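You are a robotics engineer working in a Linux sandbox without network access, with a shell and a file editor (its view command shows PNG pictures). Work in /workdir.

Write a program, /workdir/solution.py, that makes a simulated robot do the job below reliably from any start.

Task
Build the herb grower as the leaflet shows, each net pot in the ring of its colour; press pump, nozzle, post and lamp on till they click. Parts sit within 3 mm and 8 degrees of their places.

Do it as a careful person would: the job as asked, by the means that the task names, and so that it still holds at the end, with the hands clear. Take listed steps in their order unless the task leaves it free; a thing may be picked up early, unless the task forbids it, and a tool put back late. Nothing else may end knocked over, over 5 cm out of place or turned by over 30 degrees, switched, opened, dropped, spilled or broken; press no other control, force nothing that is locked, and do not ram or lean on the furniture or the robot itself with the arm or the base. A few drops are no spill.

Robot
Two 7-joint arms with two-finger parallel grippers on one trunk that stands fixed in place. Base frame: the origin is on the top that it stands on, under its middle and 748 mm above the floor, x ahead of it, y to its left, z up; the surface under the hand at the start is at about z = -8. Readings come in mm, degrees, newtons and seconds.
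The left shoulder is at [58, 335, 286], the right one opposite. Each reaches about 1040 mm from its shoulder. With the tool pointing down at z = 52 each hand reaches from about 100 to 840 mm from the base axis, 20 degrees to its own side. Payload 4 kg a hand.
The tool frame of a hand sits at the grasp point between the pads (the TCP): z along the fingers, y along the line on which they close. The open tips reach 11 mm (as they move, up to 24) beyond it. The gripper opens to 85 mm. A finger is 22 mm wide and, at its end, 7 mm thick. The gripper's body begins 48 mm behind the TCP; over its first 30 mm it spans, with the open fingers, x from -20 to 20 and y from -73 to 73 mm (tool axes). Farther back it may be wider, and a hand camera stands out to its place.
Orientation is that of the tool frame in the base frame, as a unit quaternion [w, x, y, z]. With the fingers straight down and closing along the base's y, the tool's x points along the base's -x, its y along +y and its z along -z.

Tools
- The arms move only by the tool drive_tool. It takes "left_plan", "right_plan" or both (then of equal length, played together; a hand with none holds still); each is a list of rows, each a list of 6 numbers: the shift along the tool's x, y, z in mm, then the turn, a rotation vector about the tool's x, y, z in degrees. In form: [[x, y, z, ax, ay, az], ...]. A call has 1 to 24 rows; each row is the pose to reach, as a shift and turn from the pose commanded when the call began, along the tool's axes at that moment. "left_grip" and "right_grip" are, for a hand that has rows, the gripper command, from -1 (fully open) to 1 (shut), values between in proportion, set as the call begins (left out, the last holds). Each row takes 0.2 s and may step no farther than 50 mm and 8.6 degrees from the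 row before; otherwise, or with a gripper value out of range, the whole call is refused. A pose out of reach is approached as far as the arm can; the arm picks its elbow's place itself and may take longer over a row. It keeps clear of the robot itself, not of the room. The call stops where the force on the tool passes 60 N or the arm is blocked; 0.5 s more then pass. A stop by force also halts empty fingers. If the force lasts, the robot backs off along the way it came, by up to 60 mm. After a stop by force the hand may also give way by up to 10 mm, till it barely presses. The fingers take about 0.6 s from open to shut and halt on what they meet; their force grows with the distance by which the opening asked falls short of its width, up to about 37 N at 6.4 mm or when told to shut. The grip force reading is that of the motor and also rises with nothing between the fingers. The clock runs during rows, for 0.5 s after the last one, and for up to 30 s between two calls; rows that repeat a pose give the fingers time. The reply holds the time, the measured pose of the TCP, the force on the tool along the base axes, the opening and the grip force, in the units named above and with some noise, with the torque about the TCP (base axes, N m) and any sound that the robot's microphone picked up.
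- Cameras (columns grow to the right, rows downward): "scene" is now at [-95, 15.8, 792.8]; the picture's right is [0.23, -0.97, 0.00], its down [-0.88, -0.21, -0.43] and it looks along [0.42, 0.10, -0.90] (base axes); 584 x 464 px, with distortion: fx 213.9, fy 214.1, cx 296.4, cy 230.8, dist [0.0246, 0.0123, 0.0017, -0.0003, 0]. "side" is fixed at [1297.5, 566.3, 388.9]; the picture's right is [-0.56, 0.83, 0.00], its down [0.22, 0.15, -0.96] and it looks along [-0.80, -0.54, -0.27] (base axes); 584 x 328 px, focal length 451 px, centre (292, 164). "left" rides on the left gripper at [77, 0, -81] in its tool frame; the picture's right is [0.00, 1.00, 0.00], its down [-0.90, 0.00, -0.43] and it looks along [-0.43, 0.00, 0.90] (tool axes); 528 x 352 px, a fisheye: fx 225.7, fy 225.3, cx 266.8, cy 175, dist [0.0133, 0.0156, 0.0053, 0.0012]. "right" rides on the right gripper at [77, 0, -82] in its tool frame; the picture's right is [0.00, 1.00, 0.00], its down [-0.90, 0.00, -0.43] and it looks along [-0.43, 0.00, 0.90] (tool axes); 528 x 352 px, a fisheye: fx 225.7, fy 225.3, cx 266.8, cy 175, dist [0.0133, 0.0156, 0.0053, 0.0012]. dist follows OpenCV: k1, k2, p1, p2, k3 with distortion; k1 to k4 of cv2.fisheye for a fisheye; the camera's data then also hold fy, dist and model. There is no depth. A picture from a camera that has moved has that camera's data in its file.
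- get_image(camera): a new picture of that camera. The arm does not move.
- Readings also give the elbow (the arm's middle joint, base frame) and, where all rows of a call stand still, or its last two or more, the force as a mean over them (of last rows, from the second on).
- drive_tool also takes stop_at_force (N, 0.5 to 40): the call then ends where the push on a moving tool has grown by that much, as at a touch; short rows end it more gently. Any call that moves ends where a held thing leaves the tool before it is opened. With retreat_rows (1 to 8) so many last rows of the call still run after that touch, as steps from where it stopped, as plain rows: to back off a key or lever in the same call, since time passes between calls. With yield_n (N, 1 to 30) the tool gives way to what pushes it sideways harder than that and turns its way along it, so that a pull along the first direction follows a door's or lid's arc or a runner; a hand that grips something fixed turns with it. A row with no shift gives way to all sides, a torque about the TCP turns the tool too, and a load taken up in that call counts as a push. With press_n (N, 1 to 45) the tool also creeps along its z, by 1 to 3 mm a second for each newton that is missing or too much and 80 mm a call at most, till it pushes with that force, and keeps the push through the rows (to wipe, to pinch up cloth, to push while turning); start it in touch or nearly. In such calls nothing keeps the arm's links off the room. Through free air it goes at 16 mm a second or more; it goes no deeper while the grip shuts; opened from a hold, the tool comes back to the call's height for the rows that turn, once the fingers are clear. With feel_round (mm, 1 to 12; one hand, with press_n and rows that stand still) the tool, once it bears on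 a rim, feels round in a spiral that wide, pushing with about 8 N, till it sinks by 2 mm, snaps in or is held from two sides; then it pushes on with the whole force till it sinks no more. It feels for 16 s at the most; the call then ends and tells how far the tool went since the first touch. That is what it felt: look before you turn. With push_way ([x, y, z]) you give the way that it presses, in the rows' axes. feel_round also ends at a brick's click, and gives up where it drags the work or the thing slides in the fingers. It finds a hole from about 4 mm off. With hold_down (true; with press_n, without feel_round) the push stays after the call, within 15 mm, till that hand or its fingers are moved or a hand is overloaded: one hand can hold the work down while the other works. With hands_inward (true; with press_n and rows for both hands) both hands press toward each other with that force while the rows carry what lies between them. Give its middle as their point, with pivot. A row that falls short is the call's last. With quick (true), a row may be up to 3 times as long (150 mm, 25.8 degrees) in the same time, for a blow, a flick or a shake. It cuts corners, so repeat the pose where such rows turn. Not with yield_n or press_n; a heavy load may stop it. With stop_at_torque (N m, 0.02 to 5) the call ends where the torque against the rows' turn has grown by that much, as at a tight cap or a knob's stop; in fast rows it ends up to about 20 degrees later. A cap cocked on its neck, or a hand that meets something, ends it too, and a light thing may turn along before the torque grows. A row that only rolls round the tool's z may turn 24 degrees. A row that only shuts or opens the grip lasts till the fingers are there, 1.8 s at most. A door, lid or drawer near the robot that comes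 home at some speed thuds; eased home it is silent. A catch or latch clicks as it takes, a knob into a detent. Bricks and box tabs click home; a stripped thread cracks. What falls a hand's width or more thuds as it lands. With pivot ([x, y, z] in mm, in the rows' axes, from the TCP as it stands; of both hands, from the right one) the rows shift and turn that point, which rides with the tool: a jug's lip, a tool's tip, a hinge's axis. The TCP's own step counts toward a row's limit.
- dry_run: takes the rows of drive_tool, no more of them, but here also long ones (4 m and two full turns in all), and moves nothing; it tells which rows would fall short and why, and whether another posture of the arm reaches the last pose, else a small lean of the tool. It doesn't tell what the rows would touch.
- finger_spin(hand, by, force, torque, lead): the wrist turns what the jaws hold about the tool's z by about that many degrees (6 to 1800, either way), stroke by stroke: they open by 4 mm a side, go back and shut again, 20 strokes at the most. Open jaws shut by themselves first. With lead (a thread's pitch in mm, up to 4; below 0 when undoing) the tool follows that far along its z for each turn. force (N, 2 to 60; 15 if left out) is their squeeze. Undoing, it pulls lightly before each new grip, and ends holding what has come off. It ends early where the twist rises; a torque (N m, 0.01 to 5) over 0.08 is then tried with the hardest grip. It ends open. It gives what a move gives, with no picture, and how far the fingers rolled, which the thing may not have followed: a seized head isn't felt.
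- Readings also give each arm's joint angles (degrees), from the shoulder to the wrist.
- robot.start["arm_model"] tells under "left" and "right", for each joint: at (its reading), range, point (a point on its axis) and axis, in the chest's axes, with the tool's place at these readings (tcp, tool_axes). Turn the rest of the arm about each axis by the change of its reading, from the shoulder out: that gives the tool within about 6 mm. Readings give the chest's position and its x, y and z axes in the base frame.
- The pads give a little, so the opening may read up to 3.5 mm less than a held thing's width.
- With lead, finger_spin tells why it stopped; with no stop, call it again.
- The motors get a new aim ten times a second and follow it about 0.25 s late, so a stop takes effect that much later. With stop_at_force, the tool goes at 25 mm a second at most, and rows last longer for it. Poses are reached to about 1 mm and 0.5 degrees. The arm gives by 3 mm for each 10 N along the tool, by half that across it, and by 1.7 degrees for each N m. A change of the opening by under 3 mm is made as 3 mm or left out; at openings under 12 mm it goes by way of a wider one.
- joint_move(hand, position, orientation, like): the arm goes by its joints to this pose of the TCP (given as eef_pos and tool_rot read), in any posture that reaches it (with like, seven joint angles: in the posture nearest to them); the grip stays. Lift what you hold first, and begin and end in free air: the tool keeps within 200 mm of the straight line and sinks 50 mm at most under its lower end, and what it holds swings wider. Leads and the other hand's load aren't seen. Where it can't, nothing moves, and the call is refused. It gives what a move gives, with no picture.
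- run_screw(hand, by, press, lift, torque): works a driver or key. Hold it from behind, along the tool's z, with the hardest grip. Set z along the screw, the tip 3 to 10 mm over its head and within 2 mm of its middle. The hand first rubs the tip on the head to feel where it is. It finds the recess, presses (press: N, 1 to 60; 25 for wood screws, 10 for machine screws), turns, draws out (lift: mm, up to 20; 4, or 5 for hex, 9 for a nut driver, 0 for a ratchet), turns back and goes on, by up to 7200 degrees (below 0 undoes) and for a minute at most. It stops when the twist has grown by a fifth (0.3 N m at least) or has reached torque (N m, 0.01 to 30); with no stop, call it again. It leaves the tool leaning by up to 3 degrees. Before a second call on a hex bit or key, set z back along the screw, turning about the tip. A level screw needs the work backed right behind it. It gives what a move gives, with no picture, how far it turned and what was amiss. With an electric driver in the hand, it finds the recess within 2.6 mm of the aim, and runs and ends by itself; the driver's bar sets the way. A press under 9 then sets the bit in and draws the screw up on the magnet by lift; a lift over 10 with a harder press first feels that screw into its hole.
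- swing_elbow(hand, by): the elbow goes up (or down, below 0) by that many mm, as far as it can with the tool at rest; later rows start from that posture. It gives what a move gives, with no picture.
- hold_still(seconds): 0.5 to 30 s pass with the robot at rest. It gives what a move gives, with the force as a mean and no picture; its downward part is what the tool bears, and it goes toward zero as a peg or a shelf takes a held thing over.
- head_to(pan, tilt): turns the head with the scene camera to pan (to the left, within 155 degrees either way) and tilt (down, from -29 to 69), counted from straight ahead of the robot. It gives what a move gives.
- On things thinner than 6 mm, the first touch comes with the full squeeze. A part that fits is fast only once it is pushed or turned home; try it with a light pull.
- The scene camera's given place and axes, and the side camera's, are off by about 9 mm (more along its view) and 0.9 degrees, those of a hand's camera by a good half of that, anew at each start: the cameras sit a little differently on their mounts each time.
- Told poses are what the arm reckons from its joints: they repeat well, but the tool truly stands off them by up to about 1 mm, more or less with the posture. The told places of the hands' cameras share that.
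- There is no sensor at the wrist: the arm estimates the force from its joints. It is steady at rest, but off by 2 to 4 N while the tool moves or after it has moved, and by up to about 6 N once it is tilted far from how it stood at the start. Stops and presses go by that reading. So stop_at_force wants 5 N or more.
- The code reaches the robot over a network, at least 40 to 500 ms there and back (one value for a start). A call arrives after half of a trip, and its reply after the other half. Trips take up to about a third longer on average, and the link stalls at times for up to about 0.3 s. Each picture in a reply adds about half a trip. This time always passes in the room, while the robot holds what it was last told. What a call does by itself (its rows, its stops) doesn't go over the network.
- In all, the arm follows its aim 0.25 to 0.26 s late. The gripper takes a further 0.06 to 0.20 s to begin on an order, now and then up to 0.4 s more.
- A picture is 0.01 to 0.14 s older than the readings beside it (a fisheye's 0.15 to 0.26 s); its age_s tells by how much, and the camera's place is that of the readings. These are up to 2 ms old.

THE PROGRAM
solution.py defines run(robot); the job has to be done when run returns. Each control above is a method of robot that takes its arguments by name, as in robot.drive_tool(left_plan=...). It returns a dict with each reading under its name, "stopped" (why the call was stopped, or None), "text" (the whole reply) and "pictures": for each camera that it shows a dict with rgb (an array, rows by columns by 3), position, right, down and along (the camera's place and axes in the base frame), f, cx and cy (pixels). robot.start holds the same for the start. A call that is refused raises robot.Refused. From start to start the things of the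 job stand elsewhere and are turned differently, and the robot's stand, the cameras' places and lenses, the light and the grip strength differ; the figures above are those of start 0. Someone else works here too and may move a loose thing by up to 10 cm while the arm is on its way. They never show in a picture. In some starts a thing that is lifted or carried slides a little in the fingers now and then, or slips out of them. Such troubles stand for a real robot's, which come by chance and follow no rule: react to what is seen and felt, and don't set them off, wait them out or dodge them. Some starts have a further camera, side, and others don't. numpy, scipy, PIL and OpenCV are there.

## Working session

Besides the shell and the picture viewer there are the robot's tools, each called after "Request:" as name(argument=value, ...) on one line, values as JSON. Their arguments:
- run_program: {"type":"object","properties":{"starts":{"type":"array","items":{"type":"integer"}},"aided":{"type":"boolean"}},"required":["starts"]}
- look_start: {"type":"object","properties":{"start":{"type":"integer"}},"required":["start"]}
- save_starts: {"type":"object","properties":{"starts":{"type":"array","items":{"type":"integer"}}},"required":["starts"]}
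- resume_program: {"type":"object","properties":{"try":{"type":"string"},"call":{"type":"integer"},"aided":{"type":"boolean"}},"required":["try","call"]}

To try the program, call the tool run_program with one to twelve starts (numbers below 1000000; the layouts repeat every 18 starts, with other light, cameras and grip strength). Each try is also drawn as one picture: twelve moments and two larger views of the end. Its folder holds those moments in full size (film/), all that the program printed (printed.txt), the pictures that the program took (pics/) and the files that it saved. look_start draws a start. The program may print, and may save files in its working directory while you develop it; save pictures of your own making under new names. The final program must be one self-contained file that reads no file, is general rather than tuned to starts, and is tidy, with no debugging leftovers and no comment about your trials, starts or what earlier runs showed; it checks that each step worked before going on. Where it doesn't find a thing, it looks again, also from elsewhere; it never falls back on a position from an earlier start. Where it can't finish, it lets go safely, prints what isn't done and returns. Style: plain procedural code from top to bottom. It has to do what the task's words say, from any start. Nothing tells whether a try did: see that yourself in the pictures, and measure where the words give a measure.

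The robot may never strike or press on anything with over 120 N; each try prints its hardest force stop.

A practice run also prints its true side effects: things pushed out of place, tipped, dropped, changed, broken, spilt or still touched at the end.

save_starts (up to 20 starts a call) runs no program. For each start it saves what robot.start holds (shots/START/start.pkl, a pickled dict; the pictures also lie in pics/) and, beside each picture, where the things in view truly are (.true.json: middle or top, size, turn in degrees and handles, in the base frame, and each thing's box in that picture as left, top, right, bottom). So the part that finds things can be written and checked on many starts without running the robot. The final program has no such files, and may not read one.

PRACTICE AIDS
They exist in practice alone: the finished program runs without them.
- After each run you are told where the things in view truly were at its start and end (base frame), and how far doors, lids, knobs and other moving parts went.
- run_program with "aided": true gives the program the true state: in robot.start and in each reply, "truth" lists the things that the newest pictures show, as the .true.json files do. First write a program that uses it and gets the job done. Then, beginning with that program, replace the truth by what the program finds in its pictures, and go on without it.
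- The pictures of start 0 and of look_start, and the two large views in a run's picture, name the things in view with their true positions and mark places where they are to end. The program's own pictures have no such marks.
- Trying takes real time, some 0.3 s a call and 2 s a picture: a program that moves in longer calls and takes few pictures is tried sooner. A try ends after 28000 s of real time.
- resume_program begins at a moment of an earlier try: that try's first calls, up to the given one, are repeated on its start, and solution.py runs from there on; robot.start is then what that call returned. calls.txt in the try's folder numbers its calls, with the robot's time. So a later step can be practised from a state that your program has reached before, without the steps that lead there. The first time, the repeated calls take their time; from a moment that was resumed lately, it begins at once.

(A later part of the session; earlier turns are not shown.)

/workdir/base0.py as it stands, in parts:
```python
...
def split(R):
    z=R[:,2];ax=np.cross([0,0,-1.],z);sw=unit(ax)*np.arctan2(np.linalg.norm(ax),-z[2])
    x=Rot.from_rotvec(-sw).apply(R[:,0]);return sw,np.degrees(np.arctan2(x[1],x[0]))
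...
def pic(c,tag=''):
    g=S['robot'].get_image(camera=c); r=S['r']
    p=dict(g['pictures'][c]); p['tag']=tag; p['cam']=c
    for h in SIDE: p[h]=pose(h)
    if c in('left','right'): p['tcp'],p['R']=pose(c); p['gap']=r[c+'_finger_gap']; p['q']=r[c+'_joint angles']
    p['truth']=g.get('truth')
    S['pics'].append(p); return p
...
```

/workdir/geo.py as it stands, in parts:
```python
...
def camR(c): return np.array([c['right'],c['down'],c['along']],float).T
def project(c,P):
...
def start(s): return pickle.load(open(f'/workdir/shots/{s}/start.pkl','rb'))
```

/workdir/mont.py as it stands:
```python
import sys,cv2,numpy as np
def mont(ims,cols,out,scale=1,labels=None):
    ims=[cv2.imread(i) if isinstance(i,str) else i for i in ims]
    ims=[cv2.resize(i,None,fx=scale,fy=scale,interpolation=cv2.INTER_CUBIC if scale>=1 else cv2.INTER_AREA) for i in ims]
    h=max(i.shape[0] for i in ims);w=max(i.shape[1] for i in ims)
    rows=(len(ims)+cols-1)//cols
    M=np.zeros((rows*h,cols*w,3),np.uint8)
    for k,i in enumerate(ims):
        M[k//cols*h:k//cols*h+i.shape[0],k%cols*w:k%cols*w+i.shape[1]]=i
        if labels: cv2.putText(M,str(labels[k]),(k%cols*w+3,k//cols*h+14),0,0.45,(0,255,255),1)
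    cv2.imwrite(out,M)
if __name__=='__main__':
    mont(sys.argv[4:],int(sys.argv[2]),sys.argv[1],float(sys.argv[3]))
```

View /workdir/v/a.png

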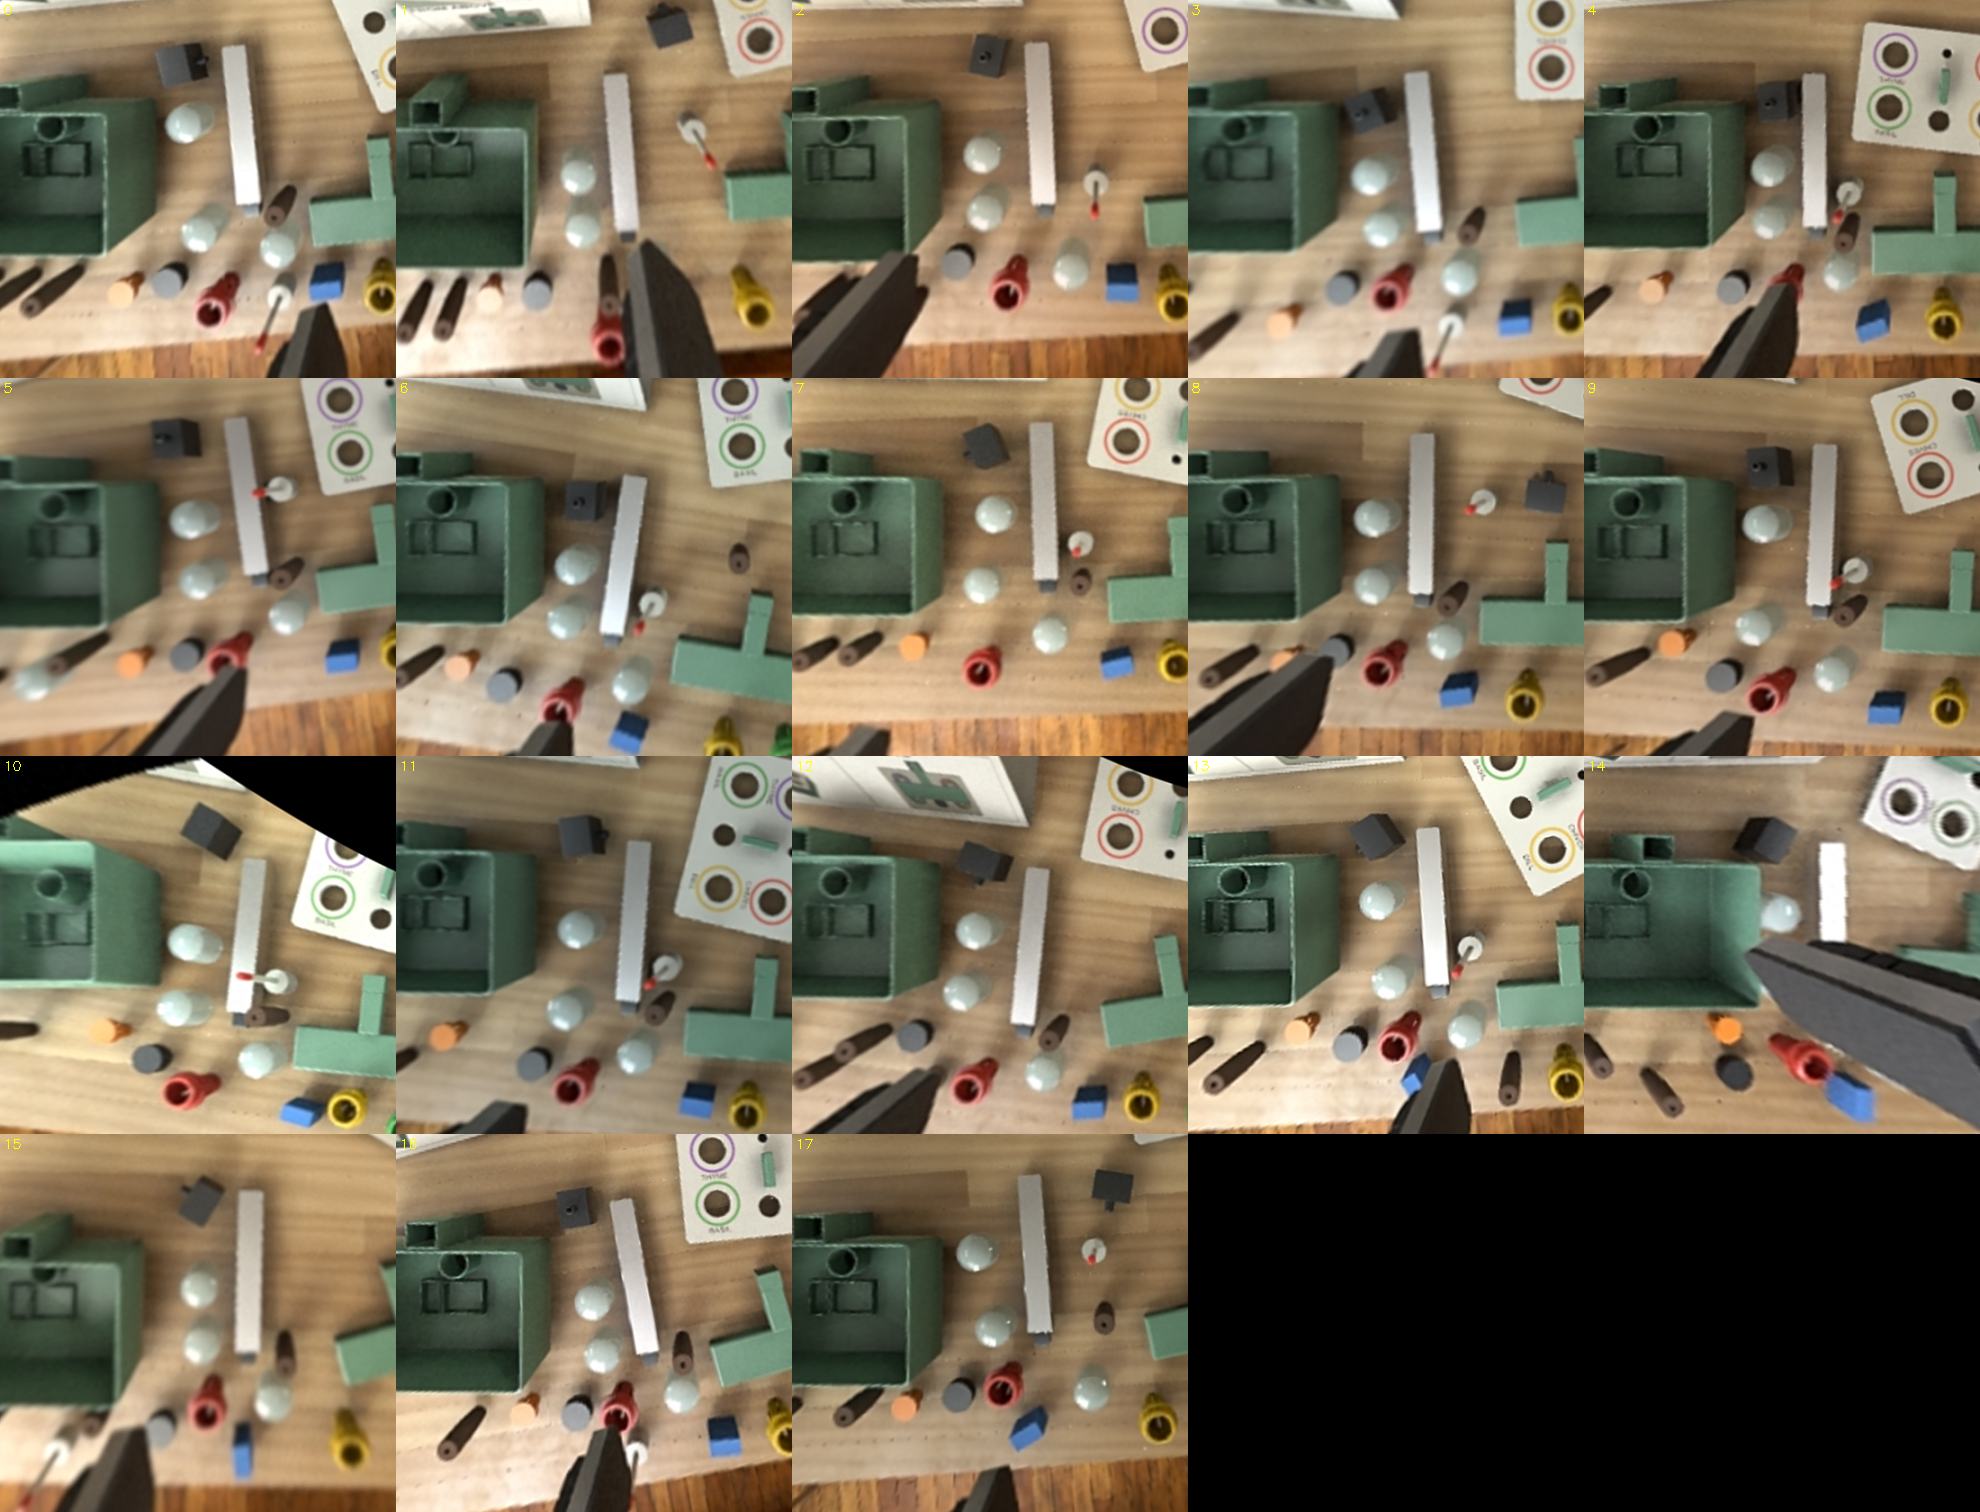

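Request:
save_starts(starts=[18,19,20,21,22,23,24,25,26,27,28,29,30,31,32,33,34,35,36,54])

```text
shots/18: start.pkl, pics/000_scene.true.json, pics/000_right.true.json, pics/000_left.true.json, pics/000_side.true.json
shots/19: start.pkl, pics/000_scene.true.json, pics/000_right.true.json, pics/000_left.true.json, pics/000_side.true.json
shots/20: start.pkl, pics/000_scene.true.json, pics/000_right.true.json, pics/000_left.true.json, pics/000_side.true.json
shots/21: start.pkl, pics/000_scene.true.json, pics/000_right.true.json, pics/000_left.true.json, pics/000_side.true.json
shots/22: start.pkl, pics/000_scene.true.json, pics/000_right.true.json, pics/000_left.true.json, pics/000_side.true.json
shots/23: start.pkl, pics/000_scene.true.json, pics/000_right.true.json, pics/000_left.true.json, pics/000_side.true.json
shots/24: start.pkl, pics/000_scene.true.json, pics/000_right.true.json, pics/000_left.true.json, pics/000_side.true.json
shots/25: start.pkl, pics/000_scene.true.json, pics/000_right.true.json, pics/000_left.true.json, pics/000_side.true.json
shots/26: start.pkl, pics/000_scene.true.json, pics/000_right.true.json, pics/000_left.true.json, pics/000_side.true.json
shots/27: start.pkl, pics/000_scene.true.json, pics/000_right.true.json, pics/000_left.true.json, pics/000_side.true.json
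shots/28: start.pkl, pics/000_scene.true.json, pics/000_right.true.json, pics/000_left.true.json, pics/000_side.true.json
shots/29: start.pkl, pics/000_scene.true.json, pics/000_right.true.json, pics/000_left.true.json, pics/000_side.true.json
shots/30: start.pkl, pics/000_scene.true.json, pics/000_right.true.json, pics/000_left.true.json, pics/000_side.true.json
shots/31: start.pkl, pics/000_scene.true.json, pics/000_right.true.json, pics/000_left.true.json, pics/000_side.true.json
shots/32: start.pkl, pics/000_scene.true.json, pics/000_right.true.json, pics/000_left.true.json, pics/000_side.true.json
shots/33: start.pkl, pics/000_scene.true.json, pics/000_right.true.json, pics/000_left.true.json, pics/000_side.true.json
shots/34: start.pkl, pics/000_scene.true.json, pics/000_right.true.json, pics/000_left.true.json, pics/000_side.true.json
shots/35: start.pkl, pics/000_scene.true.json, pics/000_right.true.json, pics/000_left.true.json, pics/000_side.true.json
shots/36: start.pkl, pics/000_scene.true.json, pics/000_right.true.json, pics/000_left.true.json, pics/000_side.true.json
shots/54: start.pkl, pics/000_scene.true.json, pics/000_right.true.json, pics/000_left.true.json, pics/000_side.true.json
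```

```bash
cd /workdir; python3 -c "
import json,pickle,numpy as np
for s in [0,18,36,54,1,19,14,32]:
    st=pickle.load(open(f'shots/{s}/start.pkl','rb'))
    t=json.load(open(f'shots/{s}/pics/000_scene.true.json'))['things']
    print(s,st['left_eef_pos'],st['right_eef_pos'],[ (st['pictures'][c]['f'],st['pictures'][c]['cx'],st['pictures'][c]['position']-st[c+'_eef_pos']) for c in ['left','right']])
    print('   ',' '.join('%s(%d,%d,%d)'%(x['name'].split()[0][:4] if 'pot' in x['name'] else x['name'].split()[-1][:4],x['centre'][0],x['centre'][1],x['yaw']) for x in t[:8]), t[0]['foot_top_z'])
"
cat > t2.py <<'E'
from geo import *
from scipy.optimize import least_squares
P=pickle.load(open('data/close0.pkl','rb'))
for p in P[:3]:
    print(p['R'].T@(p['position']-p['tcp']),(p['R'].T@camR(p)).round(4).T)
cv2.imwrite('v/a.png',cv2.resize(P[4]['rgb'][190:352,60:470,::-1],None,fx=4,fy=4,interpolation=cv2.INTER_CUBIC))
E
python3 t2.py
```

```text
0 [521.5, 266.6, 282.9] [475.7, -263.6, 333.7] [(225.7, 266.8, array([-76.4,  -0.3,  81.5])), (225.7, 266.8, array([-76.4,   1.2,  80.6]))]
    tank(448,-128,70) bloc(687,109,168) floa(683,55,-76) deck(429,291,3) gree(713,230,-18) pell(589,-172,-14) dome(631,73,76) yell(705,168,-21) [-8.0, 60.0]
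18 [425.9, 173.2, 298.5] [471.6, -270.8, 255.0] [(225.7, 266.8, array([-76.4,  -0.6,  81.5])), (225.7, 266.8, array([-76.2,   0.5,  80.9]))]
    tank(448,-128,70) bloc(687,109,168) floa(683,55,-76) deck(429,291,3) gree(713,230,-18) pell(589,-172,-14) dome(631,73,76) yell(705,168,-21) [-1.0, 67.0]
36 [486.4, 243.2, 319.9] [475.5, -264.8, 267.5] [(225.7, 266.8, array([-75. ,  -0.4,  78.1])), (225.7, 266.8, array([-76.6,   0.4,  80.7]))]
    tank(448,-128,70) bloc(687,109,168) floa(683,55,-76) deck(429,291,3) gree(713,230,-18) pell(589,-172,-14) dome(631,73,76) yell(705,168,-21) [-7.0, 61.0]
54 [436.3, 143.9, 324.1] [426.2, -172.2, 288.3] [(225.7, 266.8, array([-76.4,  -0.3,  81.6])), (225.7, 266.8, array([-76.1,   0.9,  80.7]))]
    tank(448,-128,70) bloc(687,109,168) floa(683,55,-76) deck(429,291,3) gree(713,230,-18) pell(589,-172,-14) dome(631,73,76) yell(705,168,-21) [-9.0, 59.0]
1 [468.1, 343.9, 309.7] [372.0, -56.3, 306.7] [(225.7, 266.8, array([-76.9,  -0.2,  81.4])), (225.7, 266.8, array([-76.2,   0.9,  80.5]))]
    tank(444,68,45) bloc(759,121,160) floa(620,285,50) deck(606,480,-121) gree(852,252,-36) pell(567,-39,140) dome(706,144,50) yell(791,202,-55) [-8.0, 60.0]
19 [481.7, 250.8, 261.8] [444.8, -114.2, 295.9] [(225.7, 266.8, array([-76.3,  -0.3,  81.8])), (225.7, 266.8, array([-76.3,   0.8,  80.3]))]
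    tank(444,68,45) bloc(759,121,160) floa(620,285,50) deck(606,480,-121) gree(852,252,-36) pell(567,-39,140) dome(706,144,50) yell(791,202,-55) [-4.0, 64.0]
14 [300.0, 728.9, 292.1] [376.0, -12.6, 333.1] [(225.7, 266.8, array([-76.4,  -0.9,  82. ])), (225.7, 266.8, array([-75.9,   0.4,  80.7]))]
    tank(488,103,55) bloc(792,182,-128) floa(744,213,144) deck(565,493,121) gree(899,340,-43) pell(585,-22,-35) dome(799,245,54) yell(835,304,-36) [-10.0, 58.0]
32 [507.5, 368.5, 269.5] [451.3, -87.7, 302.4] [(225.7, 266.8, array([-77. ,  -0.2,  81.8])), (225.7, 266.8, array([-76.2,   0.9,  80.7]))]
    tank(488,102,55) bloc(792,182,-128) floa(744,213,144) deck(565,493,121) gree(899,340,-43) pell(585,-22,-35) dome(799,245,54) yell(835,304,-36) [-8.0, 60.0]Traceback (most recent call last):
  File "/workdir/t2.py", line 5, in <module>
    print(p['R'].T@(p['position']-p['tcp']),(p['R'].T@camR(p)).round(4).T)
                                                      ~~~~^^^
  File "/workdir/geo.py", line 3, in camR
    def camR(c): return np.array([c['right'],c['down'],c['along']],float).T
                        ~~~~~~~~^^^^^^^^^^^^^^^^^^^^^^^^^^^^^^^^^^^^^^^^^
ValueError: setting an array element with a sequence. The requested array has an inhomogeneous shape after 1 dimensions. The detected shape was (3,) + inhomogeneous part.
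```

View /workdir/v/a.png

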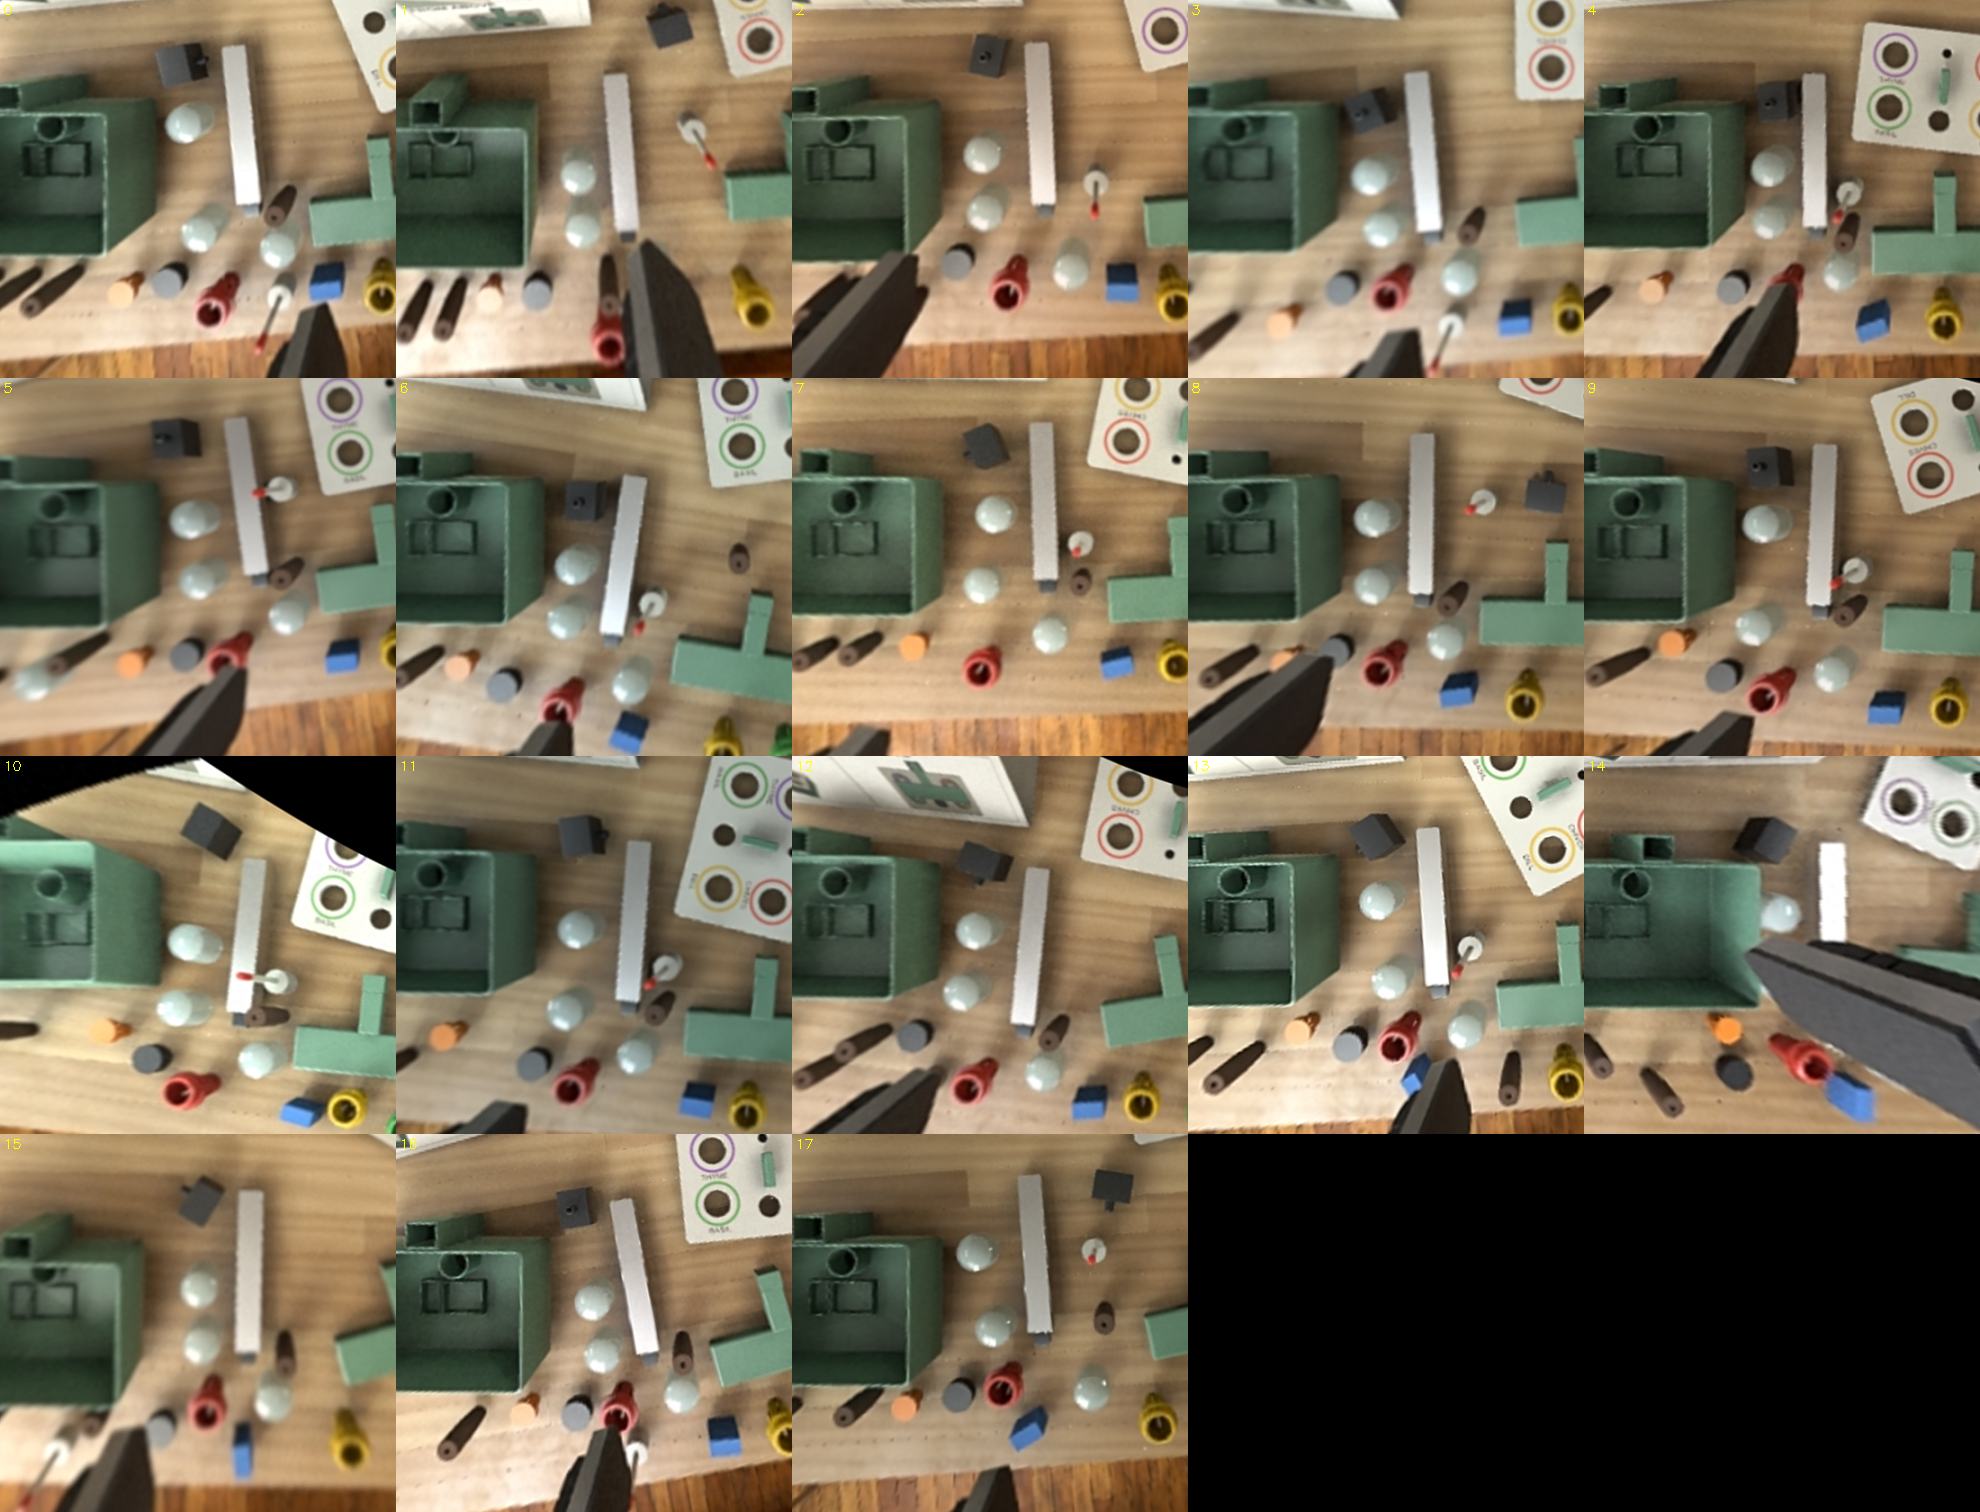

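```bash
cd /workdir; sed -i "s/for h in SIDE: p\[h\]=pose(h)/for h in SIDE: p['pose_'+h]=pose(h)/" base0.py
python3 - <<'E'
import pickle,numpy as np
P=pickle.load(open('data/close0.pkl','rb'))
for p in P:
    p['right']=np.cross(p['down'],p['along']); p.pop('left',None)
pickle.dump(P,open('data/close0.pkl','wb'))
E
python3 t2.py
```

```text
[ 76.4155238   -0.58754405 -81.4288801 ] [[-2.1000e-03  1.0001e+00 -1.0000e-03]
 [-9.0180e-01 -2.3000e-03 -4.3210e-01]
 [-4.3220e-01 -1.0000e-04  9.0190e-01]]
[ 76.36711697  -0.55618006 -81.16978569] [[-2.100e-03  9.999e-01 -4.000e-04]
 [-9.023e-01 -2.100e-03 -4.309e-01]
 [-4.309e-01 -6.000e-04  9.023e-01]]
[ 76.64099612  -0.23083309 -81.65754362] [[-0.0031  1.      0.001 ]
 [-0.9026 -0.0024 -0.4304]
 [-0.4305 -0.0022  0.9026]]
```

```bash
cd /workdir; cat > t3.py <<'E'
from geo import *
from mont import mont
P=pickle.load(open('data/close0.pkl','rb'))
def ortho(p,c,yaw,z,xr,yr,s=4):
    a=np.radians(yaw);u,v=np.meshgrid(np.arange(xr[0],xr[1],1/s),np.arange(yr[1],yr[0],-1/s))
    Q=np.stack([c[0]+u*np.cos(a)-v*np.sin(a),c[1]+u*np.sin(a)+v*np.cos(a),z+0*u],-1)
    im=cv2.remap(np.ascontiguousarray(p['rgb'][:,:,::-1]),project(p,Q.reshape(-1,3)).reshape(*u.shape,2).astype('f'),None,cv2.INTER_CUBIC)
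    for x in range(-200,201,10):
        for y in range(-200,201,10):
            cv2.circle(im,(int((x-xr[0])*s),int((yr[1]-y)*s)),2 if x%50==0 and y%50==0 else 1,(0,0,255) if x and y else (255,0,0),-1)
    return im
mont([ortho(P[1],(429,291),3,0,(-110,110),(-80,105)),ortho(P[28],(448+14*.94,-128-14*.342),70,60,(-110,110),(-80,105)),ortho(P[28],(448+14*.94,-128-14*.342),70,5,(-110,110),(-80,105)),ortho(P[11],(640,198),78,10,(-110,110),(-80,105))],2,'v/b.png')
cv2.imwrite('v/a.png',cv2.resize(P[4]['rgb'][200:352,60:470,::-1],None,fx=4,fy=4,interpolation=cv2.INTER_CUBIC))
E
python3 t3.py
```

```text
(no output)
```

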